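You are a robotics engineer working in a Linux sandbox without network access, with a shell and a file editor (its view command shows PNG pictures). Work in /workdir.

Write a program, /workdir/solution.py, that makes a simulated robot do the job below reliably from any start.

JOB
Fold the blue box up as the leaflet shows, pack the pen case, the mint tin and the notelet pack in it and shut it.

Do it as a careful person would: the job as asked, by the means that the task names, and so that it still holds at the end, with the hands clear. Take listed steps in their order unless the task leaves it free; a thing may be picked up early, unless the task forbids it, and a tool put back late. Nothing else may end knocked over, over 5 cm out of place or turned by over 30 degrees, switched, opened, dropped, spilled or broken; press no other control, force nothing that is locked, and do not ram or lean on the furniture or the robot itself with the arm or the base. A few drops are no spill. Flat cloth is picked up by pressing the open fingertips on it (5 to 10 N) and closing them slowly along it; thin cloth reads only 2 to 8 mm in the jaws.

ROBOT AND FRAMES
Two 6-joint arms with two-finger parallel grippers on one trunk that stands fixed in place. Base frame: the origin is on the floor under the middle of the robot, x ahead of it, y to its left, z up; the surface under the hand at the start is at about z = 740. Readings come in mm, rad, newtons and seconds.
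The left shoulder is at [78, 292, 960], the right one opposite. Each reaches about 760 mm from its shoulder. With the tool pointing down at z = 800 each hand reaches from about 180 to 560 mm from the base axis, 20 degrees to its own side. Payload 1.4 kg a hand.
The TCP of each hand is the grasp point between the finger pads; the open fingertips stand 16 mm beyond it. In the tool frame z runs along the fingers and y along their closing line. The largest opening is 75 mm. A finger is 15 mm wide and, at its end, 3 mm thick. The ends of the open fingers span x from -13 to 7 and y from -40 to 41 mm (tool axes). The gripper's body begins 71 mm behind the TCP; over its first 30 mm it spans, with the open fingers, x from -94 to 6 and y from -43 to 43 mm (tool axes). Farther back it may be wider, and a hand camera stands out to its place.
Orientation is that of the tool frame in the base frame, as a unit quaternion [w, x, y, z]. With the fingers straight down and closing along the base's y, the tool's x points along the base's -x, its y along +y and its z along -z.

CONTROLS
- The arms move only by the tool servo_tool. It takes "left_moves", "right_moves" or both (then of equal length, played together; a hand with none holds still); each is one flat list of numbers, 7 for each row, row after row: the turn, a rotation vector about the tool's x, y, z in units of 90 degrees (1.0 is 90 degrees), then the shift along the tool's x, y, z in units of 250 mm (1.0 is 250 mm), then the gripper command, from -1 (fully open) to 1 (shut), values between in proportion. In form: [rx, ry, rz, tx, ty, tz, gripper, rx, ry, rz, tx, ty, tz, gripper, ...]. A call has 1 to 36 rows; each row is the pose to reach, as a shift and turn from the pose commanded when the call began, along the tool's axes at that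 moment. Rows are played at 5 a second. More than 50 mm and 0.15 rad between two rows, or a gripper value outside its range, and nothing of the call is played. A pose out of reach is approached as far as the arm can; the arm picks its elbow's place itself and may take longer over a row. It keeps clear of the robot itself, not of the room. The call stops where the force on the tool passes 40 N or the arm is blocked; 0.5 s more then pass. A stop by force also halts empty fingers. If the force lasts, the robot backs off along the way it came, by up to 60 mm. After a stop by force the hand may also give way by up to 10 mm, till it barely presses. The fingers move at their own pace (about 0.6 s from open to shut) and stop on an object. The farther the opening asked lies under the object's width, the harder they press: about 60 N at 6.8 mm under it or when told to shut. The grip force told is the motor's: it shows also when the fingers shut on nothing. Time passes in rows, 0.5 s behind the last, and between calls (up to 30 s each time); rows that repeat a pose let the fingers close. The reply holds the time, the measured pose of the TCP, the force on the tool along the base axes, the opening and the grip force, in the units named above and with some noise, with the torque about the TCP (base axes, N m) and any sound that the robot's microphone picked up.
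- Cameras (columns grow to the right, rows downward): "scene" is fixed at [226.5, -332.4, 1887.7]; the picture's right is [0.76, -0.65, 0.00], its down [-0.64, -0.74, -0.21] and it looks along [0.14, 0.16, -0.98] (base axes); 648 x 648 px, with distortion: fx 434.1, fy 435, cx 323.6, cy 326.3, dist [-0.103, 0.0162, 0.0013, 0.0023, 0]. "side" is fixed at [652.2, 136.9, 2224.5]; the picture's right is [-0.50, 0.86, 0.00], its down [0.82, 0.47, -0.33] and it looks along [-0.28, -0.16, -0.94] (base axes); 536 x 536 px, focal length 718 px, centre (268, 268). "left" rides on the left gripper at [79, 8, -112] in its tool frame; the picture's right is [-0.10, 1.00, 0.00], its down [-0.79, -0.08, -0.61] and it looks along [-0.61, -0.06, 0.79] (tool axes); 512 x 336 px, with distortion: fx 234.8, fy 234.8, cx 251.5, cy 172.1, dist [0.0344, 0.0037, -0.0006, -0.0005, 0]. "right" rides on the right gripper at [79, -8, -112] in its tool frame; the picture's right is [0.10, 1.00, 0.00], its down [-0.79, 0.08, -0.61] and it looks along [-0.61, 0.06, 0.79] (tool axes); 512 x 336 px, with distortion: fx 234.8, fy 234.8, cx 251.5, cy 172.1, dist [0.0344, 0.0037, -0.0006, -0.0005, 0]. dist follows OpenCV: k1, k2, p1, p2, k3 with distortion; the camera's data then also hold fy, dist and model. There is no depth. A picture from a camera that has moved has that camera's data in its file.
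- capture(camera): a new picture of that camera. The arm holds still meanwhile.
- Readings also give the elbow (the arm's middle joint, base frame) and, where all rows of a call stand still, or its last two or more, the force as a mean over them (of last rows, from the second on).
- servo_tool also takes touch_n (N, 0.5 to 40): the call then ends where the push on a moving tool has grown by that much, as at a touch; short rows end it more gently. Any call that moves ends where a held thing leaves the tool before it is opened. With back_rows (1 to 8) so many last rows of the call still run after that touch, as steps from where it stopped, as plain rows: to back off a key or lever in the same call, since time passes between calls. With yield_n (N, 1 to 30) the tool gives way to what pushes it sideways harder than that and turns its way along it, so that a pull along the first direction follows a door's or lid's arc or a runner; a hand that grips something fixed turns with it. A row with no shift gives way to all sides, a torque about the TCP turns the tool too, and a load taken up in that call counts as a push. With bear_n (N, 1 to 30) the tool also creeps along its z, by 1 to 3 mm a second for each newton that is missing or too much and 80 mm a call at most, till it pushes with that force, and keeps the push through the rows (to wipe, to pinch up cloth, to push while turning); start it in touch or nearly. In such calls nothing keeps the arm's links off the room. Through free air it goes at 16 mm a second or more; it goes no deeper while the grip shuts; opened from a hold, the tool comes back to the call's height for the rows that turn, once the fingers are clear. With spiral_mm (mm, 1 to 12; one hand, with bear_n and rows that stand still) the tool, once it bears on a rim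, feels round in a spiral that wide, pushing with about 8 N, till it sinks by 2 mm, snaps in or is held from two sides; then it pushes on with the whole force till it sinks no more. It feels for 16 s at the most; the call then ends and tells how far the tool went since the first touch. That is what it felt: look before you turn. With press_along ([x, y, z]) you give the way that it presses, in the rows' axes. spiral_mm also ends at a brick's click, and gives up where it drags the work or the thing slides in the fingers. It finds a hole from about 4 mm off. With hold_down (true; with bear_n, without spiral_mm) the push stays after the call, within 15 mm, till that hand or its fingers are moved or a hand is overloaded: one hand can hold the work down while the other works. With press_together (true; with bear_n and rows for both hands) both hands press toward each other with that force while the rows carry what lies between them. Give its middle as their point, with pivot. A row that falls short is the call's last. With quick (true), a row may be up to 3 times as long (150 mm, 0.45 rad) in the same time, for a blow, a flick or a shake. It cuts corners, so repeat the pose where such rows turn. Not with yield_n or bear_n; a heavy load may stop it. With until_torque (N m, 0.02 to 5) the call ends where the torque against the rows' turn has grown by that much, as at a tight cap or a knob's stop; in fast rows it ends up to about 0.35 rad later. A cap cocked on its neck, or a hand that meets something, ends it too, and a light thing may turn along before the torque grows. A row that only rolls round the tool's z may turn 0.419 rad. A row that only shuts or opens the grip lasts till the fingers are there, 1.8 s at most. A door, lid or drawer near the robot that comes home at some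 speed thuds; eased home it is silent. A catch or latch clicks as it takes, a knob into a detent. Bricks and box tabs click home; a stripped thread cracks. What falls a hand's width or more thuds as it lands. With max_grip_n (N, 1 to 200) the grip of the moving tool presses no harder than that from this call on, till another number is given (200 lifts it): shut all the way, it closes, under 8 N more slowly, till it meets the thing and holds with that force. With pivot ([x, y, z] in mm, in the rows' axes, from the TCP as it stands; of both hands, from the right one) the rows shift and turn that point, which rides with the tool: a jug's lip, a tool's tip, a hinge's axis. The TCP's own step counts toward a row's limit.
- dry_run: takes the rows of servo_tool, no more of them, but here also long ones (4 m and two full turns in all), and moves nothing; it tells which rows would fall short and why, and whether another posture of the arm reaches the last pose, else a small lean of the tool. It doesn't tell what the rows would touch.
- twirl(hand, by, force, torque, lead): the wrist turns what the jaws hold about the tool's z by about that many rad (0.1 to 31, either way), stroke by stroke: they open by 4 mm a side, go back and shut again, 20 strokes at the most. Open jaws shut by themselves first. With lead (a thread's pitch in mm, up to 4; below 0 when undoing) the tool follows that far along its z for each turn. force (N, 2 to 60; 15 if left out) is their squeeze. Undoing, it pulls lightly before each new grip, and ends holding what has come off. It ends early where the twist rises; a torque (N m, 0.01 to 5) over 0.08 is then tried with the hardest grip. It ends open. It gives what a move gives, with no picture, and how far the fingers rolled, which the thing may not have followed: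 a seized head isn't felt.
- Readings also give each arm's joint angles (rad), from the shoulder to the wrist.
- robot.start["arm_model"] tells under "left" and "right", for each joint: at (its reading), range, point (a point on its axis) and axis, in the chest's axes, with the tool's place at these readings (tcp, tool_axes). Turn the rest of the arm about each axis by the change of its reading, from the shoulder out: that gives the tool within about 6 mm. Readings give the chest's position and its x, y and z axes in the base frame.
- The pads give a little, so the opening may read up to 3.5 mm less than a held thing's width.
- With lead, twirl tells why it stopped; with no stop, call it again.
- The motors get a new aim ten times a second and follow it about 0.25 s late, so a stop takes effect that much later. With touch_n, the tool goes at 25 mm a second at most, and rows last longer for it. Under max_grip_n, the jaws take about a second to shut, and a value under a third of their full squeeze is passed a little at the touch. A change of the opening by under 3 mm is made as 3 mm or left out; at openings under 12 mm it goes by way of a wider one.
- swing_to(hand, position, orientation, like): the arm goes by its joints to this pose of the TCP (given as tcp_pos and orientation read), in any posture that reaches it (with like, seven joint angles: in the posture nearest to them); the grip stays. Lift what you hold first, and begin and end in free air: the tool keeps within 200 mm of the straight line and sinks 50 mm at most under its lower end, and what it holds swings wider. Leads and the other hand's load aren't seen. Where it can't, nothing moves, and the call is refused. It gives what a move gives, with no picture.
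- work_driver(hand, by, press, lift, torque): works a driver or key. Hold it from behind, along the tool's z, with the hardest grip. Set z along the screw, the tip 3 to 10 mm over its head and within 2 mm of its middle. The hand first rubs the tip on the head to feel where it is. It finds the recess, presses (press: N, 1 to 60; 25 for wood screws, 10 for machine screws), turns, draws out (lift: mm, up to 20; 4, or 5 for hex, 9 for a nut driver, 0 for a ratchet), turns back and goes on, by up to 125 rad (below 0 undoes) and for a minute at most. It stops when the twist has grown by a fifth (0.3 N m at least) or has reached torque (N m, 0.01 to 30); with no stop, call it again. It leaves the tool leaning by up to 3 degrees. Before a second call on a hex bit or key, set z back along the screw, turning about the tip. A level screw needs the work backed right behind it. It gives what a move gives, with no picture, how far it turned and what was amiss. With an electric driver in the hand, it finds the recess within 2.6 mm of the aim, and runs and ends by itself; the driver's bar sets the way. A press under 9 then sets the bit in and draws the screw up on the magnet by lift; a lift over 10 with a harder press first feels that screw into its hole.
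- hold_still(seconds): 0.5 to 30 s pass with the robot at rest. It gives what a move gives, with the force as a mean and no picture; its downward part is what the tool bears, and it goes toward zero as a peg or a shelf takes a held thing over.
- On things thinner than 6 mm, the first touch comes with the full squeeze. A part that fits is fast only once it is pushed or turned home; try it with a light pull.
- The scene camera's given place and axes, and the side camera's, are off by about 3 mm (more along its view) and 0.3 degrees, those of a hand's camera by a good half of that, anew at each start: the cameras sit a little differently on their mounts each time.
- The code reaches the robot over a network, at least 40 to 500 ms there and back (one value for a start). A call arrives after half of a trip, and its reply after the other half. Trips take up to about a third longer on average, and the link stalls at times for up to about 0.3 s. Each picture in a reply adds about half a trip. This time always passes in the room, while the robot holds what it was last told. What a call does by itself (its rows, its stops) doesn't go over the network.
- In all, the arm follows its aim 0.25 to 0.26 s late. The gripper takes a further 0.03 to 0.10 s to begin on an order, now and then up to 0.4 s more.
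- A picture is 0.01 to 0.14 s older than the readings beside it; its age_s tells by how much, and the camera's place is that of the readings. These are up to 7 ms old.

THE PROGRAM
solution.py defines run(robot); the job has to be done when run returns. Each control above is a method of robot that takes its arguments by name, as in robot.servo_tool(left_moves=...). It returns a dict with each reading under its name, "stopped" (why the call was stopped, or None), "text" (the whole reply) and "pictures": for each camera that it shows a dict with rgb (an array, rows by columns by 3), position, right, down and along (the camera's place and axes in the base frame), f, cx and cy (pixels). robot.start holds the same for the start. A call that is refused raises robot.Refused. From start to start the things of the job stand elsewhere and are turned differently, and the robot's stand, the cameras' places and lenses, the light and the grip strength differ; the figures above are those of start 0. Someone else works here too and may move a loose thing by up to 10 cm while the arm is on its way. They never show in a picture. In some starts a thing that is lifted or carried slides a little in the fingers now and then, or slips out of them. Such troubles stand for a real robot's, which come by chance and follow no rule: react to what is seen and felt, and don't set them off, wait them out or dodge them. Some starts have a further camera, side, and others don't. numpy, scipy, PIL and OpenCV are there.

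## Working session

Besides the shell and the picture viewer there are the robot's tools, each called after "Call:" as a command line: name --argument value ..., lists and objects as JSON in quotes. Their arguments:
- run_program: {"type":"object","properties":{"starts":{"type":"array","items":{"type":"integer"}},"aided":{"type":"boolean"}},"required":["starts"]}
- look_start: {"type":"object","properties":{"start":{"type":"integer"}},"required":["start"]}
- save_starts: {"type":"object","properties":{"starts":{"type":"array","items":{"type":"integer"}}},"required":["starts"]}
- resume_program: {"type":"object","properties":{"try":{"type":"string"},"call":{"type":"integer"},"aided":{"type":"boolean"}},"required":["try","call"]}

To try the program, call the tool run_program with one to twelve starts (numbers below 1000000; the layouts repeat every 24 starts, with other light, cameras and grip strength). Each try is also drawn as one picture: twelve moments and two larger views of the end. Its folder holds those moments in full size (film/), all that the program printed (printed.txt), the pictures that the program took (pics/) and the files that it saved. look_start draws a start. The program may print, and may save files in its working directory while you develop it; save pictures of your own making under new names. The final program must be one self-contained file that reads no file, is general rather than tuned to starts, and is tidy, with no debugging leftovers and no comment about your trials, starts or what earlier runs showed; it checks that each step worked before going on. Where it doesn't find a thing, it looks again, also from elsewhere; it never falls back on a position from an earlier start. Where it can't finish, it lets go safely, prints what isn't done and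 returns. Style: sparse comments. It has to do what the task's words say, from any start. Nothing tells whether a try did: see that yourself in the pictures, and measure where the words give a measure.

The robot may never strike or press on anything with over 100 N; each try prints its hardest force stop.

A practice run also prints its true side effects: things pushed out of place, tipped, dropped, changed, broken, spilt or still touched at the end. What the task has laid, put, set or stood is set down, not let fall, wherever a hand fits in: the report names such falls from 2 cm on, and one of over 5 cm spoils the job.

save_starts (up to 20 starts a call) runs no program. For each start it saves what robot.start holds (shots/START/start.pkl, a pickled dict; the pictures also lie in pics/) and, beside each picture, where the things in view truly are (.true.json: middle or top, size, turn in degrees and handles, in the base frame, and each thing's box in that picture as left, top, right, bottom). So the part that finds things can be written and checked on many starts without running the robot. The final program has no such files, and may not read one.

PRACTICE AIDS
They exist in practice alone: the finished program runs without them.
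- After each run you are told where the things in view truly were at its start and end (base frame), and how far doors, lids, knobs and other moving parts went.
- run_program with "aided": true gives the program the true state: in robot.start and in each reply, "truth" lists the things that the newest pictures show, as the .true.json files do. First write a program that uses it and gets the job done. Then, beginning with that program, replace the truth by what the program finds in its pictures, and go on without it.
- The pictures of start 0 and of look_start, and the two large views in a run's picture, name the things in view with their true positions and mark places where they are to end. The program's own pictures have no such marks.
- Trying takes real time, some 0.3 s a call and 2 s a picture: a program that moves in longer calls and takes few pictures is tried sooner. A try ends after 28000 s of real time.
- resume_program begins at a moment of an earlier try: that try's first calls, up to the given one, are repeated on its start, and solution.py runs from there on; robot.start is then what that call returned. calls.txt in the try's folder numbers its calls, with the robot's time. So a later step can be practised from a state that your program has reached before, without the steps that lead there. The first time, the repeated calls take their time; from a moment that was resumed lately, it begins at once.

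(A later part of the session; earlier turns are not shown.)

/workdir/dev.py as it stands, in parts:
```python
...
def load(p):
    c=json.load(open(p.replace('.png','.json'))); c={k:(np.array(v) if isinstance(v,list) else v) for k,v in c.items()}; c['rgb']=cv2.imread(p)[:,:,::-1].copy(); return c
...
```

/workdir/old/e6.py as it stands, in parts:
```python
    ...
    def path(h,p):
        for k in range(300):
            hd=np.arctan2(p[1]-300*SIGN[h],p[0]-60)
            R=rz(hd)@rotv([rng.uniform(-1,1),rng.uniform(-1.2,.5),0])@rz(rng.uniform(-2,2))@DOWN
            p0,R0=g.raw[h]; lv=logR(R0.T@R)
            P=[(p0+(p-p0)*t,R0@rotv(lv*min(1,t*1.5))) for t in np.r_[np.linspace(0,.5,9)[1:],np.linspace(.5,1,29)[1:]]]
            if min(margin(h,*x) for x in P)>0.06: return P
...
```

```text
start 121: the program ran to its end; ended at 987 s after 566 calls; force stops 1, the hardest at 40 N; side effects: none; picture: runs/072_start121/film.png
truly, at the start (base frame, mm): blue box middle [388.0, 49.0, 741.0], turned -172.0 degrees; pen case middle [549.0, -340.0, 750.0], turned 39.0 degrees; blue box inside top [389.0, 47.0, 743.0], turned -172.0 degrees; mint tin middle [607.0, 300.0, 750.0], turned 78.0 degrees; notelet pack middle [484.0, 392.0, 749.0], turned 128.0 degrees; blue box right back ear middle [285.0, -82.0, 741.0], turned to 0.0 degrees (shut 90.0, open 0.0); blue box right side middle [269.0, 32.0, 741.0], turned to 0.0 degrees (shut 90.0, open 0.0); blue box back wall middle [404.0, -66.0, 741.0], turned to -0.0 degrees (shut 90.0, open 0.0); blue box right lid wing middle [311.0, -194.0, 741.0], turned to 0.0 degrees (shut 90.0, open 0.0); blue box lid middle [420.0, -175.0, 741.0], turned to 0.0 degrees (shut 90.0, open 0.0); blue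 box right front ear middle [253.0, 148.0, 741.0], turned to -0.0 degrees (shut 90.0, open 0.0); blue box front wall middle [372.0, 163.0, 741.0], turned to -0.0 degrees (shut 90.0, open 0.0); blue box left back ear middle [524.0, -49.0, 741.0], turned to 0.0 degrees (shut 90.0, open 0.0); blue box wall top middle [368.0, 190.0, 741.0], turned to -0.0 degrees (shut 90.0, open 0.0); blue box left side middle [508.0, 65.0, 741.0], turned to 0.0 degrees (shut 90.0, open 0.0); blue box lid flap middle [435.0, -280.0, 741.0], turned to 0.0 degrees (shut 90.0, open 0.0)
truly, at the end (base frame, mm): blue box middle [394.0, 119.0, 741.0], turned 177.0 degrees; pen case middle [394.0, 74.0, 753.0], turned -3.0 degrees; blue box inside top [394.0, 117.0, 743.0], turned 177.0 degrees; mint tin middle [438.0, 139.0, 753.0], turned -92.0 degrees; notelet pack middle [354.0, 138.0, 752.0], turned 87.0 degrees; blue box right front ear middle [331.0, 211.0, 766.0], turned to 89.6 degrees (shut 90.0, open 0.0); blue box wall top middle [399.0, 208.0, 790.0], turned to 86.2 degrees (shut 90.0, open 0.0); blue box front wall middle [399.0, 211.0, 766.0], turned to 89.4 degrees (shut 90.0, open 0.0); blue box inner wall middle [398.0, 204.0, 766.0], turned to 92.9 degrees (shut 90.0, open 0.0); blue box lid flap middle [398.0, 199.0, 763.0], turned to 85.1 degrees (shut 90.0, open 0.0); blue box right side middle [298.0, 124.0, 766.0], turned to 89.6 degrees (shut 90.0, open 0.0); blue box right lid wing middle [302.0, 119.0, 767.0], turned to 88.5 degrees (shut 90.0, open 0.0); blue box lid middle [394.0, 112.0, 786.0], turned to 94.7 degrees (shut 90.0, open 0.0); blue box left front ear middle [466.0, 204.0, 766.0], turned to 89.6 degrees (shut 90.0, open 0.0); blue box right back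 ear middle [320.0, 34.0, 766.0], turned to 89.4 degrees (shut 90.0, open 0.0); blue box left lid wing middle [486.0, 110.0, 767.0], turned to 89.6 degrees (shut 90.0, open 0.0)
truly, parts that move: blue box right back ear turns from 90 (shut) to 0 (open) degrees: 0 at the start, -13.7 to 150.2 on the way, 89.4 at the end; blue box right side turns from 90 (shut) to 0 (open) degrees: 0 at the start, 0 to 142.4 on the way, 89.6 at the end; blue box back wall turns from 90 (shut) to 0 (open) degrees: -0 at the start, -1.9 to 90.5 on the way, 87.5 at the end; blue box right lid wing turns from 90 (shut) to 0 (open) degrees: 0 at the start, 0 to 149.3 on the way, 88.5 at the end; blue box lid turns from 90 (shut) to 0 (open) degrees: 0 at the start, -0.5 to 94.7 on the way, 94.7 at the end; blue box right front ear turns from 90 (shut) to 0 (open) degrees: -0 at the start, -13.4 to 149.3 on the way, 89.6 at the end; blue box front wall turns from 90 (shut) to 0 (open) degrees: -0 at the start, -0.3 to 90.5 on the way, 89.4 at the end; blue box left back ear turns from 90 (shut) to 0 (open) degrees: 0 at the start, -26.8 to 148.2 on the way, 89.4 at the end

start 122: the program ran to its end; ended at 882 s after 548 calls; force stops 1, the hardest at 40 N; side effects: none; picture: runs/072_start122/film.png
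truly, at the start (base frame, mm): blue box middle [400.0, 22.0, 741.0], turned -169.0 degrees; pen case middle [241.0, -396.0, 750.0], turned -67.0 degrees; blue box inside top [401.0, 20.0, 743.0], turned -169.0 degrees; mint tin middle [248.0, 429.0, 750.0], turned 47.0 degrees; notelet pack middle [367.0, 356.0, 749.0], turned -66.0 degrees; blue box lid flap middle [461.0, -305.0, 741.0], turned to 0.0 degrees (shut 90.0, open 0.0); blue box inner wall middle [369.0, 189.0, 741.0], turned to 0.0 degrees (shut 90.0, open 0.0); blue box wall top middle [374.0, 163.0, 741.0], turned to -0.0 degrees (shut 90.0, open 0.0); blue box front wall middle [379.0, 136.0, 741.0], turned to -0.0 degrees (shut 90.0, open 0.0); blue box right lid wing middle [333.0, -224.0, 741.0], turned to 0.0 degrees (shut 90.0, open 0.0); blue box right front ear middle [260.0, 115.0, 741.0], turned to -0.0 degrees (shut 90.0, open 0.0); blue box left front ear middle [497.0, 159.0, 741.0], turned to -0.0 degrees (shut 90.0, open 0.0); blue box lid middle [442.0, -201.0, 741.0], turned to 0.0 degrees (shut 90.0, open 0.0); blue box right side middle [282.0, 0.0, 741.0], turned to 0.0 degrees (shut 90.0, open 0.0); blue box left lid wing middle [551.0, -183.0, 741.0], turned to 0.0 degrees (shut 90.0, open 0.0); blue box left side middle [519.0, 44.0, 741.0], turned to 0.0 degrees (shut 90.0, open 0.0)
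truly, at the end (base frame, mm): blue box middle [396.0, 120.0, 741.0], turned -180.0 degrees; pen case middle [402.0, 77.0, 753.0], turned 0.0 degrees; blue box inside top [396.0, 118.0, 743.0], turned -180.0 degrees; mint tin middle [438.0, 149.0, 753.0], turned -90.0 degrees; blue box right front ear middle [328.0, 208.0, 766.0], turned to 89.6 degrees (shut 90.0, open 0.0); blue box wall top middle [396.0, 208.0, 790.0], turned to 86.8 degrees (shut 90.0, open 0.0); blue box front wall middle [396.0, 212.0, 766.0], turned to 89.4 degrees (shut 90.0, open 0.0); blue box inner wall middle [396.0, 205.0, 766.0], turned to 92.4 degrees (shut 90.0, open 0.0); blue box lid flap middle [396.0, 200.0, 763.0], turned to 85.0 degrees (shut 90.0, open 0.0); blue box right side middle [300.0, 119.0, 766.0], turned to 89.6 degrees (shut 90.0, open 0.0); blue box right lid wing middle [304.0, 115.0, 767.0], turned to 88.0 degrees (shut 90.0, open 0.0); blue box left front ear middle [463.0, 209.0, 766.0], turned to 89.6 degrees (shut 90.0, open 0.0); blue box lid middle [396.0, 113.0, 786.0], turned to 94.7 degrees (shut 90.0, open 0.0); blue box right back ear middle [327.0, 31.0, 766.0], turned to 89.4 degrees (shut 90.0, open 0.0); blue box left lid wing middle [489.0, 116.0, 767.0], turned to 89.3 degrees (shut 90.0, open 0.0); blue box left side middle [493.0, 120.0, 766.0], turned to 89.6 degrees (shut 90.0, open 0.0)
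truly, parts that move: blue box lid flap turns from 90 (shut) to 0 (open) degrees: 0 at the start, -11.9 to 132.6 on the way, 85 at the end; blue box inner wall turns from 90 (shut) to 0 (open) degrees: 0 at the start, -0.2 to 109.3 on the way, 92.4 at the end; blue box wall top turns from 90 (shut) to 0 (open) degrees: -0 at the start, -0 to 98.2 on the way, 86.8 at the end; blue box front wall turns from 90 (shut) to 0 (open) degrees: -0 at the start, -0.1 to 90.5 on the way, 89.4 at the end; blue box right lid wing turns from 90 (shut) to 0 (open) degrees: 0 at the start, 0 to 148.8 on the way, 88 at the end; blue box right front ear turns from 90 (shut) to 0 (open) degrees: -0 at the start, -13.6 to 149.6 on the way, 89.6 at the end; blue box left front ear turns from 90 (shut) to 0 (open) degrees: -0 at the start, -22.8 to 149.3 on the way, 89.6 at the end; blue box lid turns from 90 (shut) to 0 (open) degrees: 0 at the start, -0.4 to 94.7 on the way, 94.7 at the end

start 124: the program ran to its end; ended at 898 s after 539 calls; force stops 3, the hardest at 40 N; side effects: none; picture: runs/072_start124/film.png
truly, at the start (base frame, mm): blue box middle [423.0, -95.0, 741.0], turned 155.0 degrees; pen case middle [474.0, -534.0, 750.0], turned -158.0 degrees; blue box inside top [423.0, -97.0, 743.0], turned 155.0 degrees; mint tin middle [572.0, 274.0, 750.0], turned -122.0 degrees; notelet pack middle [457.0, 200.0, 749.0], turned 160.0 degrees; blue box right back ear middle [265.0, -149.0, 741.0], turned to 0.0 degrees (shut 90.0, open 0.0); blue box back wall middle [374.0, -200.0, 741.0], turned to -0.0 degrees (shut 90.0, open 0.0); blue box right lid wing middle [226.0, -256.0, 741.0], turned to 0.0 degrees (shut 90.0, open 0.0);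 blue box right side middle [314.0, -44.0, 741.0], turned to 0.0 degrees (shut 90.0, open 0.0); blue box lid middle [327.0, -300.0, 741.0], turned to 0.0 degrees (shut 90.0, open 0.0); blue box left back ear middle [483.0, -251.0, 741.0], turned to 0.0 degrees (shut 90.0, open 0.0); blue box left lid wing middle [426.0, -350.0, 741.0], turned to 0.0 degrees (shut 90.0, open 0.0); blue box lid flap middle [282.0, -396.0, 741.0], turned to 0.0 degrees (shut 90.0, open 0.0); blue box left side middle [533.0, -147.0, 741.0], turned to 0.0 degrees (shut 90.0, open 0.0); blue box right front ear middle [364.0, 62.0, 741.0], turned to -0.0 degrees (shut 90.0, open 0.0); blue box front wall middle [472.0, 9.0, 741.0], turned to -0.0 degrees (shut 90.0, open 0.0)
truly, at the end (base frame, mm): blue box middle [394.0, 123.0, 741.0], turned -178.0 degrees; pen case middle [402.0, 80.0, 753.0], turned -179.0 degrees; blue box inside top [394.0, 121.0, 743.0], turned -178.0 degrees; mint tin middle [434.0, 149.0, 753.0], turned 92.0 degrees; notelet pack middle [350.0, 148.0, 752.0], turned 92.0 degrees; blue box right front ear middle [324.0, 209.0, 766.0], turned to 89.6 degrees (shut 90.0, open 0.0); blue box wall top middle [391.0, 211.0, 790.0], turned to 86.6 degrees (shut 90.0, open 0.0); blue box front wall middle [391.0, 214.0, 766.0], turned to 89.4 degrees (shut 90.0, open 0.0); blue box inner wall middle [391.0, 207.0, 766.0], turned to 92.6 degrees (shut 90.0, open 0.0); blue box lid flap middle [391.0, 203.0, 763.0], turned to 85.1 degrees (shut 90.0, open 0.0); blue box right side middle [297.0, 119.0, 766.0], turned to 89.6 degrees (shut 90.0, open 0.0); blue box right lid wing middle [301.0, 115.0, 767.0], turned to 88.1 degrees (shut 90.0, open 0.0); blue box left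 front ear middle [458.0, 213.0, 766.0], turned to 89.6 degrees (shut 90.0, open 0.0); blue box lid middle [394.0, 115.0, 786.0], turned to 94.6 degrees (shut 90.0, open 0.0); blue box right back ear middle [327.0, 32.0, 766.0], turned to 89.4 degrees (shut 90.0, open 0.0); blue box left lid wing middle [486.0, 121.0, 767.0], turned to 89.2 degrees (shut 90.0, open 0.0)
truly, parts that move: blue box right back ear turns from 90 (shut) to 0 (open) degrees: 0 at the start, -15 to 149.4 on the way, 89.4 at the end; blue box back wall turns from 90 (shut) to 0 (open) degrees: -0 at the start, -1.9 to 90.5 on the way, 87.5 at the end; blue box right lid wing turns from 90 (shut) to 0 (open) degrees: 0 at the start, 0 to 148.8 on the way, 88.1 at the end; blue box right side turns from 90 (shut) to 0 (open) degrees: 0 at the start, 0 to 143.1 on the way, 89.6 at the end; blue box lid turns from 90 (shut) to 0 (open) degrees: 0 at the start, -0.8 to 94.7 on the way, 94.6 at the end; blue box left back ear turns from 90 (shut) to 0 (open) degrees: 0 at the start, -23.4 to 149 on the way, 89.4 at the end; blue box left lid wing turns from 90 (shut) to 0 (open) degrees: 0 at the start, 0 to 150.5 on the way, 89.2 at the end; blue box lid flap turns from 90 (shut) to 0 (open) degrees: 0 at the start, -10.8 to 133.3 on the way, 85.1 at the end

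start 126: the program ran to its end; ended at 1071 s after 505 calls; force stops 0; side effects: none; picture: runs/072_start126/film.png
truly, at the start (base frame, mm): blue box middle [394.0, 24.0, 741.0], turned 161.0 degrees; pen case middle [469.0, -428.0, 750.0], turned -168.0 degrees; blue box inside top [393.0, 23.0, 743.0], turned 161.0 degrees; mint tin middle [255.0, 281.0, 750.0], turned -18.0 degrees; notelet pack middle [546.0, 353.0, 749.0], turned -132.0 degrees; blue box right front ear middle [318.0, 175.0, 741.0], turned to -0.0 degrees (shut 90.0, open 0.0); blue box right side middle [280.0, 64.0, 741.0], turned to 0.0 degrees (shut 90.0, open 0.0); blue box lid flap middle [285.0, -290.0, 741.0], turned to 0.0 degrees (shut 90.0, open 0.0); blue box front wall middle [432.0, 134.0, 741.0], turned to -0.0 degrees (shut 90.0, open 0.0); blue box wall top middle [441.0, 159.0, 741.0], turned to -0.0 degrees (shut 90.0, open 0.0); blue box inner wall middle [449.0, 185.0, 741.0], turned to 0.0 degrees (shut 90.0, open 0.0); blue box left lid wing middle [423.0, -229.0, 741.0], turned to 0.0 degrees (shut 90.0, open 0.0); blue box right back ear middle [242.0, -45.0, 741.0], turned to 0.0 degrees (shut 90.0, open 0.0); blue box lid middle [319.0, -190.0, 741.0], turned to 0.0 degrees (shut 90.0, open 0.0); blue box back wall middle [356.0, -85.0, 741.0], turned to -0.0 degrees (shut 90.0, open 0.0); blue box left front ear middle [546.0, 96.0, 741.0], turned to -0.0 degrees (shut 90.0, open 0.0)
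truly, at the end (base frame, mm): blue box middle [382.0, 116.0, 741.0], turned 179.0 degrees; pen case middle [380.0, 67.0, 753.0], turned 179.0 degrees; blue box inside top [382.0, 114.0, 743.0], turned 179.0 degrees; mint tin middle [424.0, 141.0, 753.0], turned 89.0 degrees; notelet pack middle [338.0, 139.0, 752.0], turned 90.0 degrees; blue box right front ear middle [315.0, 205.0, 766.0], turned to 89.6 degrees (shut 90.0, open 0.0); blue box wall top middle [383.0, 204.0, 790.0], turned to 86.9 degrees (shut 90.0, open 0.0); blue box front wall middle [383.0, 207.0, 766.0], turned to 89.4 degrees (shut 90.0, open 0.0); blue box inner wall middle [383.0, 200.0, 766.0], turned to 92.2 degrees (shut 90.0, open 0.0); blue box lid flap middle [382.0, 196.0, 763.0], turned to 85.0 degrees (shut 90.0, open 0.0); blue box right side middle [285.0, 117.0, 766.0], turned to 89.6 degrees (shut 90.0, open 0.0); blue box right lid wing middle [289.0, 112.0, 767.0], turned to 88.4 degrees (shut 90.0, open 0.0); blue box left front ear middle [450.0, 203.0, 766.0], turned to 89.6 degrees (shut 90.0, open 0.0); blue box lid middle [382.0, 108.0, 786.0], turned to 94.7 degrees (shut 90.0, open 0.0); blue box right back ear middle [311.0, 28.0, 766.0], turned to 89.4 degrees (shut 90.0, open 0.0); blue box left lid wing middle [474.0, 110.0, 767.0], turned to 89.3 degrees (shut 90.0, open 0.0)
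truly, parts that move: blue box right front ear turns from 90 (shut) to 0 (open) degrees: -0 at the start, -16.2 to 149.9 on the way, 89.6 at the end; blue box right side turns from 90 (shut) to 0 (open) degrees: 0 at the start, 0 to 143.4 on the way, 89.6 at the end; blue box lid flap turns from 90 (shut) to 0 (open) degrees: 0 at the start, -12 to 132.7 on the way, 85 at the end; blue box front wall turns from 90 (shut) to 0 (open) degrees: -0 at the start, -0.5 to 90.4 on the way, 89.4 at the end; blue box wall top turns from 90 (shut) to 0 (open) degrees: -0 at the start, -1 to 101.8 on the way, 86.9 at the end; blue box inner wall turns from 90 (shut) to 0 (open) degrees: 0 at the start, 0 to 109.4 on the way, 92.2 at the end; blue box left lid wing turns from 90 (shut) to 0 (open) degrees: 0 at the start, 0 to 150.6 on the way, 89.3 at the end; blue box right back ear turns from 90 (shut) to 0 (open) degrees: 0 at the start, -16.6 to 149.7 on the way, 89.4 at the end

start 128: the program ran to its end; ended at 949 s after 505 calls; force stops 1, the hardest at 40 N; side effects: none; picture: runs/072_start128/film.png
truly, at the start (base frame, mm): blue box middle [351.0, -58.0, 741.0], turned 169.0 degrees; pen case middle [472.0, -530.0, 750.0], turned 20.0 degrees; blue box inside top [350.0, -60.0, 743.0], turned 169.0 degrees; mint tin middle [452.0, 183.0, 750.0], turned 99.0 degrees; notelet pack middle [306.0, 255.0, 749.0], turned -45.0 degrees; blue box right front ear middle [255.0, 80.0, 741.0], turned to -0.0 degrees (shut 90.0, open 0.0); blue box right side middle [232.0, -35.0, 741.0], turned to 0.0 degrees (shut 90.0, open 0.0); blue box front wall middle [373.0, 56.0, 741.0], turned to -0.0 degrees (shut 90.0, open 0.0); blue box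 wall top middle [378.0, 82.0, 741.0], turned to -0.0 degrees (shut 90.0, open 0.0); blue box back wall middle [329.0, -172.0, 741.0], turned to -0.0 degrees (shut 90.0, open 0.0); blue box inner wall middle [383.0, 109.0, 741.0], turned to 0.0 degrees (shut 90.0, open 0.0); blue box right back ear middle [211.0, -148.0, 741.0], turned to 0.0 degrees (shut 90.0, open 0.0); blue box lid middle [308.0, -280.0, 741.0], turned to 0.0 degrees (shut 90.0, open 0.0); blue box right lid wing middle [199.0, -262.0, 741.0], turned to 0.0 degrees (shut 90.0, open 0.0); blue box left back ear middle [447.0, -194.0, 741.0], turned to 0.0 degrees (shut 90.0, open 0.0); blue box left lid wing middle [416.0, -304.0, 741.0], turned to 0.0 degrees (shut 90.0, open 0.0)
truly, at the end (base frame, mm): blue box middle [395.0, 116.0, 741.0], turned -175.0 degrees; pen case middle [394.0, 69.0, 753.0], turned 4.0 degrees; blue box inside top [395.0, 114.0, 743.0], turned -175.0 degrees; mint tin middle [434.0, 142.0, 753.0], turned 95.0 degrees; notelet pack middle [352.0, 137.0, 752.0], turned -85.0 degrees; blue box right front ear middle [320.0, 198.0, 766.0], turned to 89.6 degrees (shut 90.0, open 0.0); blue box wall top middle [387.0, 204.0, 790.0], turned to 84.4 degrees (shut 90.0, open 0.0); blue box front wall middle [387.0, 207.0, 766.0], turned to 89.4 degrees (shut 90.0, open 0.0); blue box inner wall middle [388.0, 200.0, 767.0], turned to 94.7 degrees (shut 90.0, open 0.0); blue box lid flap middle [388.0, 196.0, 763.0], turned to 85.4 degrees (shut 90.0, open 0.0); blue box right side middle [298.0, 108.0, 766.0], turned to 89.6 degrees (shut 90.0, open 0.0); blue box right lid wing middle [303.0, 104.0, 767.0], turned to 88.3 degrees (shut 90.0, open 0.0); blue box left front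 ear middle [455.0, 209.0, 766.0], turned to 89.6 degrees (shut 90.0, open 0.0); blue box lid middle [395.0, 109.0, 786.0], turned to 94.4 degrees (shut 90.0, open 0.0); blue box left lid wing middle [487.0, 119.0, 767.0], turned to 87.8 degrees (shut 90.0, open 0.0); blue box left side middle [491.0, 124.0, 766.0], turned to 89.6 degrees (shut 90.0, open 0.0)
truly, parts that move: blue box right front ear turns from 90 (shut) to 0 (open) degrees: -0 at the start, -16.5 to 149.7 on the way, 89.6 at the end; blue box right side turns from 90 (shut) to 0 (open) degrees: 0 at the start, 0 to 143.5 on the way, 89.6 at the end; blue box front wall turns from 90 (shut) to 0 (open) degrees: -0 at the start, -0.4 to 90.5 on the way, 89.4 at the end; blue box wall top turns from 90 (shut) to 0 (open) degrees: -0 at the start, -0 to 97.4 on the way, 84.4 at the end; blue box back wall turns from 90 (shut) to 0 (open) degrees: -0 at the start, -2 to 90.5 on the way, 87.7 at the end; blue box inner wall turns from 90 (shut) to 0 (open) degrees: 0 at the start, 0 to 110.1 on the way, 94.7 at the end; blue box right back ear turns from 90 (shut) to 0 (open) degrees: 0 at the start, -16.8 to 149.5 on the way, 89.4 at the end; blue box lid turns from 90 (shut) to 0 (open) degrees: 0 at the start, -0.9 to 94.4 on the way, 94.4 at the end

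start 139: the program ran to its end; ended at 879 s after 541 calls; force stops 2, the hardest at 40 N; side effects: none; picture: runs/072_start139/film.png
truly, at the start (base frame, mm): blue box middle [343.0, -84.0, 741.0], turned 173.0 degrees; pen case middle [283.0, -526.0, 750.0], turned 29.0 degrees; blue box inside top [343.0, -86.0, 743.0], turned 173.0 degrees; mint tin middle [402.0, 199.0, 750.0], turned 169.0 degrees; notelet pack middle [232.0, 238.0, 749.0], turned 29.0 degrees; blue box inner wall middle [365.0, 84.0, 741.0], turned to 0.0 degrees (shut 90.0, open 0.0); blue box wall top middle [362.0, 58.0, 741.0], turned to -0.0 degrees (shut 90.0, open 0.0); blue box front wall middle [358.0, 31.0, 741.0], turned to -0.0 degrees (shut 90.0, open 0.0); blue box right front ear middle [239.0, 48.0, 741.0], turned to -0.0 degrees (shut 90.0, open 0.0); blue box back wall middle [328.0, -199.0, 741.0], turned to -0.0 degrees (shut 90.0, open 0.0); blue box right back ear middle [209.0, -183.0, 741.0], turned to 0.0 degrees (shut 90.0, open 0.0); blue box left front ear middle [478.0, 16.0, 741.0], turned to -0.0 degrees (shut 90.0, open 0.0); blue box right side middle [223.0, -69.0, 741.0], turned to 0.0 degrees (shut 90.0, open 0.0); blue box lid middle [314.0, -309.0, 741.0], turned to 0.0 degrees (shut 90.0, open 0.0); blue box right lid wing middle [203.0, -297.0, 741.0], turned to 0.0 degrees (shut 90.0, open 0.0); blue box left back ear middle [447.0, -214.0, 741.0], turned to 0.0 degrees (shut 90.0, open 0.0)
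truly, at the end (base frame, mm): blue box inside top [392.0, 118.0, 743.0], turned -179.0 degrees; blue box wall top middle [391.0, 209.0, 790.0], turned to 85.7 degrees (shut 90.0, open 0.0); blue box front wall middle [390.0, 212.0, 766.0], turned to 89.4 degrees (shut 90.0, open 0.0); blue box inner wall middle [391.0, 205.0, 766.0], turned to 93.4 degrees (shut 90.0, open 0.0); blue box lid flap middle [391.0, 200.0, 763.0], turned to 85.1 degrees (shut 90.0, open 0.0); blue box right side middle [296.0, 118.0, 766.0], turned to 89.6 degrees (shut 90.0, open 0.0); blue box right lid wing middle [300.0, 114.0, 767.0], turned to 87.8 degrees (shut 90.0, open 0.0); blue box lid middle [392.0, 113.0, 786.0], turned to 94.6 degrees (shut 90.0, open 0.0); blue box right back ear middle [324.0, 30.0, 766.0], turned to 89.4 degrees (shut 90.0, open 0.0); blue box left lid wing middle [484.0, 117.0, 767.0], turned to 89.3 degrees (shut 90.0, open 0.0); blue box left side middle [489.0, 122.0, 766.0], turned to 89.6 degrees (shut 90.0, open 0.0); blue box back wall middle [394.0, 28.0, 766.0], turned to 87.5 degrees (shut 90.0, open 0.0)
truly, parts that move: blue box inner wall turns from 90 (shut) to 0 (open) degrees: 0 at the start, -0.1 to 109.3 on the way, 93.4 at the end; blue box wall top turns from 90 (shut) to 0 (open) degrees: -0 at the start, -0 to 98.3 on the way, 85.7 at the end; blue box front wall turns from 90 (shut) to 0 (open) degrees: -0 at the start, -0.1 to 90.6 on the way, 89.4 at the end; blue box right front ear turns from 90 (shut) to 0 (open) degrees: -0 at the start, -15 to 149.6 on the way, 89.6 at the end; blue box back wall turns from 90 (shut) to 0 (open) degrees: -0 at the start, -1.9 to 90.5 on the way, 87.5 at the end; blue box right back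 ear turns from 90 (shut) to 0 (open) degrees: 0 at the start, -15.9 to 150 on the way, 89.4 at the end; blue box left front ear turns from 90 (shut) to 0 (open) degrees: -0 at the start, -22.6 to 149.4 on the way, 89.6 at the end; blue box right side turns from 90 (shut) to 0 (open) degrees: 0 at the start, 0 to 143.2 on the way, 89.6 at the end
```

```bash
cd /workdir; for d in runs/072_start*; do echo "$d printed: $(cat $d/printed.txt | head -3)"; done; ls runs/072_start139 runs/072_start139/film; ls runs/072_start139/pics | tail -30; tail -45 runs/072_start139/calls.txt | cut -c1-140
```

```text
runs/072_start120 printed: 
runs/072_start121 printed: 
runs/072_start122 printed: 
runs/072_start124 printed: 
runs/072_start126 printed: 
runs/072_start128 printed: 
runs/072_start130 printed: 
runs/072_start132 printed: 
runs/072_start134 printed: 
runs/072_start135 printed: 
runs/072_start138 printed: 
runs/072_start139 printed: 
runs/072_start139:
calls.txt
film
film.png
pics
printed.txt
solution.py

runs/072_start139/film:
00_0s.png
01_81s.png
02_229s.png
03_345s.png
04_414s.png
05_489s.png
06_589s.png
07_640s.png
08_703s.png
09_787s.png
10_832s.png
11_879s.png
526_left.json
526_left.png
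532_left.json
532_left.png
533_scene.json
533_scene.png
539_left.json
539_left.png
541_scene.json
541_scene.png
542_scene.json
542_scene.png
543_scene.json
543_scene.png
546_left.json
546_left.png
547_scene.json
547_scene.png
553_right.json
553_right.png
554_scene.json
554_scene.png
559_left.json
559_left.png
560_scene.json
560_scene.png
572_left.json
572_left.png
573_scene.json
573_scene.png
497 808.1 s servo_tool
498 810.9 s servo_tool
499 810.9 s capture
500 811.1 s capture
501 812.8 s servo_tool
502 814.2 s servo_tool
503 815.4 s servo_tool
504 816.8 s servo_tool
505 817.6 s servo_tool
506 817.7 s capture
507 821.4 s servo_tool
508 821.5 s capture
509 821.6 s capture
510 821.8 s capture
511 823.7 s servo_tool
512 826.6 s servo_tool
513 826.6 s capture
514 826.8 s capture
515 827.9 s servo_tool
516 829.1 s servo_tool
517 829.9 s servo_tool
518 831.4 s servo_tool
519 832.2 s servo_tool
520 832.3 s capture
521 832.5 s capture
522 838.9 s servo_tool
523 841.6 s servo_tool
524 843.4 s servo_tool
525 845.6 s servo_tool
526 845.7 s capture
527 845.8 s capture
528 849.5 s servo_tool
529 852.9 s servo_tool
530 855.3 s servo_tool
531 857.5 s servo_tool
532 860.1 s servo_tool
533 861.5 s servo_tool
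534 870.1 s hold_still
535 871.9 s servo_tool
536 873.1 s servo_tool
537 874.1 s servo_tool
538 875.3 s servo_tool
539 875.4 s capture
540 875.5 s capture
541 879.3 s servo_tool
```

```bash
cd /workdir && cmp solution.py lib.py && cmp solution.py runs/072_start139/solution.py && echo same && cat > chk72.py <<'E'
import glob,os,json,sys,numpy as np,cv2
tiles=[]
for s in [132,134,135,138,130,120,121,122,124,126,128,139]:
    P=sorted(glob.glob(f'runs/072_start{s}/pics/*.png'),key=lambda p:int(os.path.basename(p).split('_')[0]))
    k=max(i for i in range(2,len(P)) if all('scene' in P[i-j] for j in range(3)))
    im=cv2.imread(P[k]); c=json.load(open(P[k][:-4]+'.json'))
    d=np.array([395,-110 if s==130 else 115,750])-c['position']
    z=d@c['along']; f=c.get('f',c.get('fx')); u,v=c['cx']+f*(d@c['right'])/z,c['cy']+f*(d@c['down'])/z
    r=int(f*190/z)
    t=cv2.resize(cv2.getRectSubPix(im,(2*r,2*r),(float(u),float(v))),(330,330),interpolation=cv2.INTER_CUBIC)
    cv2.putText(t,str(s),(6,24),0,0.8,(0,0,255),2); tiles.append(t)
cv2.imwrite('v/contents72.png',np.vstack([np.hstack(tiles[i:i+4]) for i in (0,4,8)]))
E
python3 chk72.py && echo done
```

```text
same
done
```

View /workdir/v/contents72.png

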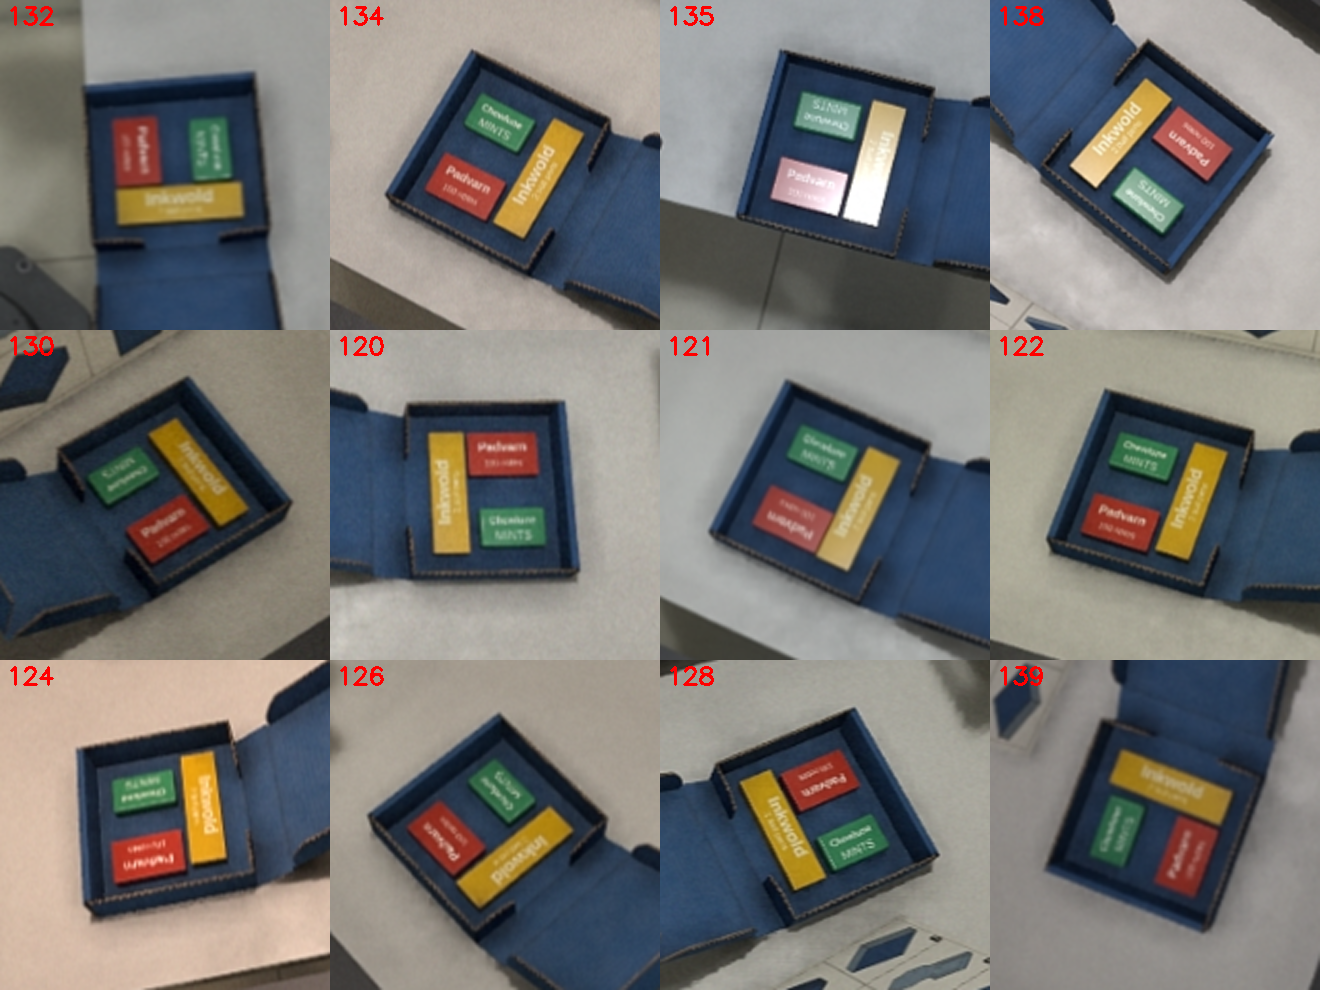

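View /workdir/runs/072_start139/film.png

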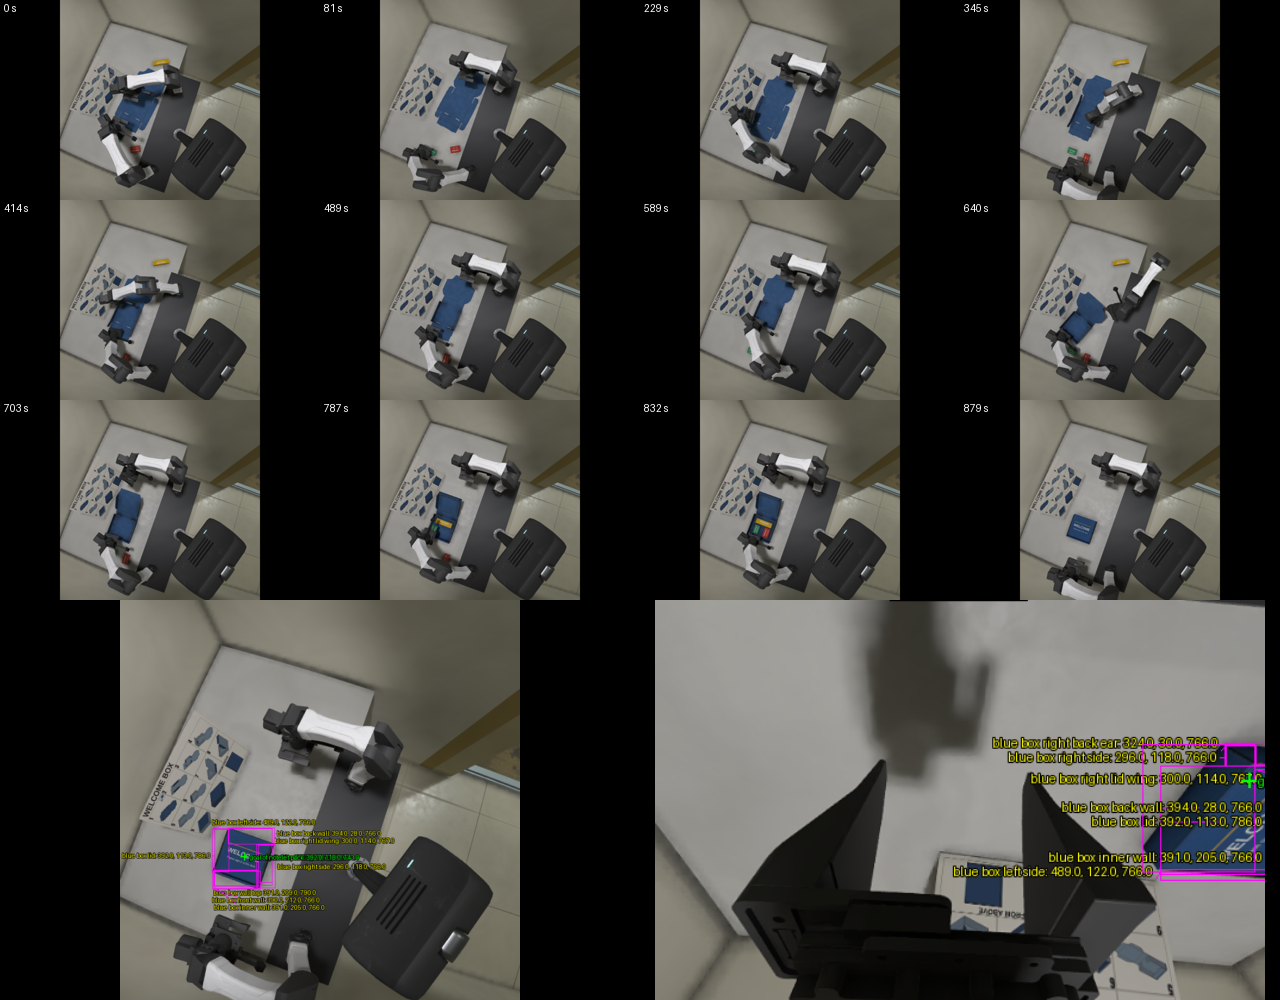

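```bash
cd /workdir; for d in runs/072_start*; do echo "$d: $(awk 'NF>4' $d/calls.txt | cut -c1-110 | tr '\n' '|')"; done; grep -n "open(\|pickle\|print(\|^import\|^from" solution.py; grep -n "#" solution.py | cut -c1-130
```

```text
runs/072_start120: 
runs/072_start121: 
runs/072_start122: 
runs/072_start124: 
runs/072_start126: 
runs/072_start128: 
runs/072_start130: 
runs/072_start132: 
runs/072_start134: 
runs/072_start135: 
runs/072_start138: 
runs/072_start139: 
1:import re
2:from collections import namedtuple
3:from contextlib import suppress
4:from functools import partial
5:from itertools import product
7:import cv2
8:import numpy as np
9:from scipy.ndimage import map_coordinates
10:from scipy.spatial import cKDTree
11:from scipy.spatial.transform import Rotation
1499:            print(f'Could not {what}: {trouble}. Not done:', ', '.join(name for name, _ in steps[k:]))
42:# ---------------------------------------------------------------- arms
53:# Balls (x, y, z, radius in the tool frame) that enclose camera, wrist and gripper.
185:# ---------------------------------------------------------------- the box
270:# ---------------------------------------------------------------- pictures
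272:# Size, hues, and the least saturation without and with glare.
488:# ---------------------------------------------------------------- moving
630:# ---------------------------------------------------------------- poses, on one box or on an array of them
632:# Places in a cross-section are complex numbers, y + iz.
732:# ---------------------------------------------------------------- finding and holding
744:        # Till they are seen, box and leaflet count as obstacles straight ahead.
1028:# ---------------------------------------------------------------- the job
1030:# How far inside the crease the hind finger presses, the opening, the push and the grip.
```

Call:
run_program --starts '[147,125,127,129,131,133,136,137,140,141,142,143]'

```text
start 147: the program ran to its end; ended at 885 s after 528 calls; force stops 0; side effects: none; picture: runs/073_start147/film.png
truly, at the start (base frame, mm): blue box middle [390.0, -7.0, 741.0], turned -148.0 degrees; pen case middle [391.0, -467.0, 750.0], turned 2.0 degrees; blue box inside top [390.0, -8.0, 743.0], turned -148.0 degrees; mint tin middle [556.0, 240.0, 750.0], turned 49.0 degrees; notelet pack middle [567.0, 367.0, 749.0], turned -87.0 degrees; blue box left front ear middle [428.0, 157.0, 741.0], turned to -0.0 degrees (shut 90.0, open 0.0); blue box inner wall middle [298.0, 137.0, 741.0], turned to 0.0 degrees (shut 90.0, open 0.0); blue box wall top middle [313.0, 114.0, 741.0], turned to -0.0 degrees (shut 90.0, open 0.0); blue box front wall middle [327.0, 91.0, 741.0], turned to -0.0 degrees (shut 90.0, open 0.0); blue box left side middle [491.0, 58.0, 741.0], turned to 0.0 degrees (shut 90.0, open 0.0); blue box right side middle [288.0, -72.0, 741.0], turned to 0.0 degrees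 (shut 90.0, open 0.0); blue box right back ear middle [350.0, -169.0, 741.0], turned to 0.0 degrees (shut 90.0, open 0.0); blue box right front ear middle [225.0, 28.0, 741.0], turned to -0.0 degrees (shut 90.0, open 0.0); blue box back wall middle [452.0, -104.0, 741.0], turned to -0.0 degrees (shut 90.0, open 0.0); blue box right lid wing middle [419.0, -260.0, 741.0], turned to 0.0 degrees (shut 90.0, open 0.0); blue box left back ear middle [553.0, -39.0, 741.0], turned to 0.0 degrees (shut 90.0, open 0.0)
truly, at the end (base frame, mm): blue box middle [388.0, 112.0, 741.0], turned 180.0 degrees; pen case middle [394.0, 70.0, 753.0], turned -1.0 degrees; blue box inside top [388.0, 110.0, 743.0], turned 180.0 degrees; mint tin middle [429.0, 136.0, 753.0], turned 89.0 degrees; notelet pack middle [343.0, 137.0, 752.0], turned 90.0 degrees; blue box right front ear middle [321.0, 201.0, 766.0], turned to 89.6 degrees (shut 90.0, open 0.0); blue box wall top middle [388.0, 201.0, 790.0], turned to 85.9 degrees (shut 90.0, open 0.0); blue box front wall middle [388.0, 204.0, 766.0], turned to 89.4 degrees (shut 90.0, open 0.0); blue box inner wall middle [388.0, 197.0, 766.0], turned to 93.2 degrees (shut 90.0, open 0.0); blue box lid flap middle [388.0, 192.0, 763.0], turned to 85.1 degrees (shut 90.0, open 0.0); blue box right side middle [291.0, 112.0, 766.0], turned to 89.6 degrees (shut 90.0, open 0.0); blue box right lid wing middle [295.0, 108.0, 767.0], turned to 87.8 degrees (shut 90.0, open 0.0); blue box left front ear middle [456.0, 200.0, 766.0], turned to 89.6 degrees (shut 90.0, open 0.0); blue box lid middle [388.0, 105.0, 786.0], turned to 94.6 degrees (shut 90.0, open 0.0); blue box right back ear middle [318.0, 24.0, 766.0], turned to 89.4 degrees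 (shut 90.0, open 0.0); blue box left lid wing middle [480.0, 107.0, 767.0], turned to 88.9 degrees (shut 90.0, open 0.0)
truly, parts that move: blue box left front ear turns from 90 (shut) to 0 (open) degrees: -0 at the start, -23.9 to 149.2 on the way, 89.6 at the end; blue box inner wall turns from 90 (shut) to 0 (open) degrees: 0 at the start, -0.1 to 109.1 on the way, 93.2 at the end; blue box wall top turns from 90 (shut) to 0 (open) degrees: -0 at the start, -0 to 97.9 on the way, 85.9 at the end; blue box front wall turns from 90 (shut) to 0 (open) degrees: -0 at the start, -0.6 to 90.6 on the way, 89.4 at the end; blue box left side turns from 90 (shut) to 0 (open) degrees: 0 at the start, 0 to 146.3 on the way, 89 at the end; blue box right side turns from 90 (shut) to 0 (open) degrees: 0 at the start, 0 to 142.8 on the way, 89.6 at the end; blue box right back ear turns from 90 (shut) to 0 (open) degrees: 0 at the start, -14.5 to 149.7 on the way, 89.4 at the end; blue box right front ear turns from 90 (shut) to 0 (open) degrees: -0 at the start, -14.2 to 149.6 on the way, 89.6 at the end

start 125: the program ran to its end; ended at 885 s after 511 calls; force stops 0; side effects: none; picture: runs/073_start125/film.png
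truly, at the start (base frame, mm): blue box middle [517.0, 112.0, 741.0], turned 159.0 degrees; pen case middle [464.0, -366.0, 750.0], turned 134.0 degrees; blue box inside top [516.0, 110.0, 743.0], turned 159.0 degrees; mint tin middle [541.0, 385.0, 750.0], turned 83.0 degrees; notelet pack middle [374.0, 408.0, 749.0], turned -35.0 degrees; blue box right lid wing middle [331.0, -62.0, 741.0], turned to 0.0 degrees (shut 90.0, open 0.0); blue box right front ear middle [447.0, 265.0, 741.0], turned to -0.0 degrees (shut 90.0, open 0.0); blue box right side middle [404.0, 155.0, 741.0], turned to 0.0 degrees (shut 90.0, open 0.0); blue box right back ear middle [363.0, 48.0, 741.0], turned to 0.0 degrees (shut 90.0, open 0.0); blue box lid middle [435.0, -99.0, 741.0], turned to 0.0 degrees (shut 90.0, open 0.0); blue box front wall middle [559.0, 219.0, 741.0], turned to -0.0 degrees (shut 90.0, open 0.0); blue box lid flap middle [397.0, -198.0, 741.0], turned to 0.0 degrees (shut 90.0, open 0.0); blue box back wall middle [475.0, 4.0, 741.0], turned to -0.0 degrees (shut 90.0, open 0.0); blue box wall top middle [569.0, 245.0, 741.0], turned to -0.0 degrees (shut 90.0, open 0.0); blue box inner wall middle [578.0, 270.0, 741.0], turned to 0.0 degrees (shut 90.0, open 0.0); blue box left lid wing middle [537.0, -142.0, 741.0], turned to 0.0 degrees (shut 90.0, open 0.0)
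truly, at the end (base frame, mm): blue box middle [388.0, 119.0, 741.0], turned -179.0 degrees; pen case middle [391.0, 75.0, 753.0], turned 180.0 degrees; blue box inside top [388.0, 117.0, 743.0], turned -179.0 degrees; mint tin middle [431.0, 150.0, 753.0], turned -89.0 degrees; notelet pack middle [346.0, 146.0, 752.0], turned -90.0 degrees; blue box right front ear middle [320.0, 206.0, 766.0], turned to 89.6 degrees (shut 90.0, open 0.0); blue box wall top middle [387.0, 208.0, 790.0], turned to 86.8 degrees (shut 90.0, open 0.0); blue box front wall middle [387.0, 211.0, 766.0], turned to 89.4 degrees (shut 90.0, open 0.0); blue box inner wall middle [387.0, 204.0, 766.0], turned to 92.3 degrees (shut 90.0, open 0.0); blue box lid flap middle [387.0, 199.0, 764.0], turned to 85.2 degrees (shut 90.0, open 0.0); blue box right side middle [292.0, 118.0, 766.0], turned to 89.6 degrees (shut 90.0, open 0.0); blue box right lid wing middle [296.0, 113.0, 768.0], turned to 88.4 degrees (shut 90.0, open 0.0); blue box left front ear middle [455.0, 208.0, 766.0], turned to 89.6 degrees (shut 90.0, open 0.0); blue box lid middle [389.0, 112.0, 786.0], turned to 94.5 degrees (shut 90.0, open 0.0); blue box right back ear middle [320.0, 30.0, 766.0], turned to 89.8 degrees (shut 90.0, open 0.0); blue box left lid wing middle [481.0, 116.0, 768.0], turned to 88.9 degrees (shut 90.0, open 0.0)
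truly, parts that move: blue box right lid wing turns from 90 (shut) to 0 (open) degrees: 0 at the start, 0 to 149.2 on the way, 88.4 at the end; blue box right front ear turns from 90 (shut) to 0 (open) degrees: -0 at the start, -15.8 to 149.6 on the way, 89.6 at the end; blue box right side turns from 90 (shut) to 0 (open) degrees: 0 at the start, 0 to 143.3 on the way, 89.6 at the end; blue box right back ear turns from 90 (shut) to 0 (open) degrees: 0 at the start, -16.3 to 149.6 on the way, 89.8 at the end; blue box lid turns from 90 (shut) to 0 (open) degrees: 0 at the start, -0.6 to 94.5 on the way, 94.5 at the end; blue box front wall turns from 90 (shut) to 0 (open) degrees: -0 at the start, -0.1 to 90.6 on the way, 89.4 at the end; blue box lid flap turns from 90 (shut) to 0 (open) degrees: 0 at the start, -12.5 to 133.4 on the way, 85.2 at the end; blue box back wall turns from 90 (shut) to 0 (open) degrees: -0 at the start, -2 to 90.5 on the way, 87.5 at the end

start 127: the program ran to its end; ended at 1021 s after 511 calls; force stops 1, the hardest at 40 N; side effects: none; picture: runs/073_start127/film.png
truly, at the start (base frame, mm): blue box middle [425.0, -87.0, 741.0], turned 168.0 degrees; pen case middle [434.0, -548.0, 750.0], turned -135.0 degrees; blue box inside top [425.0, -89.0, 743.0], turned 168.0 degrees; mint tin middle [307.0, 336.0, 750.0], turned 86.0 degrees; notelet pack middle [422.0, 164.0, 749.0], turned 11.0 degrees; blue box back wall middle [401.0, -201.0, 741.0], turned to -0.0 degrees (shut 90.0, open 0.0); blue box right back ear middle [283.0, -176.0, 741.0], turned to 0.0 degrees (shut 90.0, open 0.0); blue box right front ear middle [331.0, 52.0, 741.0], turned to -0.0 degrees (shut 90.0, open 0.0);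 blue box lid middle [379.0, -309.0, 741.0], turned to 0.0 degrees (shut 90.0, open 0.0); blue box right lid wing middle [270.0, -289.0, 741.0], turned to 0.0 degrees (shut 90.0, open 0.0); blue box right side middle [307.0, -63.0, 741.0], turned to 0.0 degrees (shut 90.0, open 0.0); blue box left back ear middle [519.0, -225.0, 741.0], turned to 0.0 degrees (shut 90.0, open 0.0); blue box left lid wing middle [486.0, -335.0, 741.0], turned to 0.0 degrees (shut 90.0, open 0.0); blue box front wall middle [448.0, 26.0, 741.0], turned to -0.0 degrees (shut 90.0, open 0.0); blue box left side middle [543.0, -112.0, 741.0], turned to 0.0 degrees (shut 90.0, open 0.0); blue box wall top middle [454.0, 53.0, 741.0], turned to -0.0 degrees (shut 90.0, open 0.0)
truly, at the end (base frame, mm): blue box middle [399.0, 118.0, 741.0], turned 178.0 degrees; pen case middle [395.0, 71.0, 753.0], turned -3.0 degrees; blue box inside top [399.0, 116.0, 743.0], turned 178.0 degrees; mint tin middle [440.0, 143.0, 753.0], turned -92.0 degrees; notelet pack middle [356.0, 141.0, 752.0], turned -91.0 degrees; blue box right front ear middle [334.0, 208.0, 766.0], turned to 89.6 degrees (shut 90.0, open 0.0); blue box wall top middle [402.0, 206.0, 790.0], turned to 87.2 degrees (shut 90.0, open 0.0); blue box front wall middle [402.0, 209.0, 766.0], turned to 89.4 degrees (shut 90.0, open 0.0); blue box inner wall middle [402.0, 202.0, 766.0], turned to 91.9 degrees (shut 90.0, open 0.0); blue box lid flap middle [402.0, 198.0, 763.0], turned to 85.1 degrees (shut 90.0, open 0.0); blue box right side middle [302.0, 121.0, 766.0], turned to 89.6 degrees (shut 90.0, open 0.0); blue box right lid wing middle [306.0, 116.0, 767.0], turned to 88.5 degrees (shut 90.0, open 0.0); blue box lid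 middle [399.0, 110.0, 786.0], turned to 94.6 degrees (shut 90.0, open 0.0); blue box left front ear middle [469.0, 204.0, 766.0], turned to 89.6 degrees (shut 90.0, open 0.0); blue box right back ear middle [326.0, 31.0, 766.0], turned to 89.4 degrees (shut 90.0, open 0.0); blue box left lid wing middle [491.0, 110.0, 767.0], turned to 89.7 degrees (shut 90.0, open 0.0)
truly, parts that move: blue box back wall turns from 90 (shut) to 0 (open) degrees: -0 at the start, -1.9 to 90.5 on the way, 87.5 at the end; blue box right back ear turns from 90 (shut) to 0 (open) degrees: 0 at the start, -14.7 to 150.1 on the way, 89.4 at the end; blue box right front ear turns from 90 (shut) to 0 (open) degrees: -0 at the start, -14.4 to 149.6 on the way, 89.6 at the end; blue box lid turns from 90 (shut) to 0 (open) degrees: 0 at the start, -0.5 to 94.6 on the way, 94.6 at the end; blue box right lid wing turns from 90 (shut) to 0 (open) degrees: 0 at the start, 0 to 149.3 on the way, 88.5 at the end; blue box right side turns from 90 (shut) to 0 (open) degrees: 0 at the start, 0 to 142.9 on the way, 89.6 at the end; blue box left back ear turns from 90 (shut) to 0 (open) degrees: 0 at the start, -24.1 to 147.5 on the way, 89.4 at the end; blue box left lid wing turns from 90 (shut) to 0 (open) degrees: 0 at the start, 0 to 151.1 on the way, 89.7 at the end

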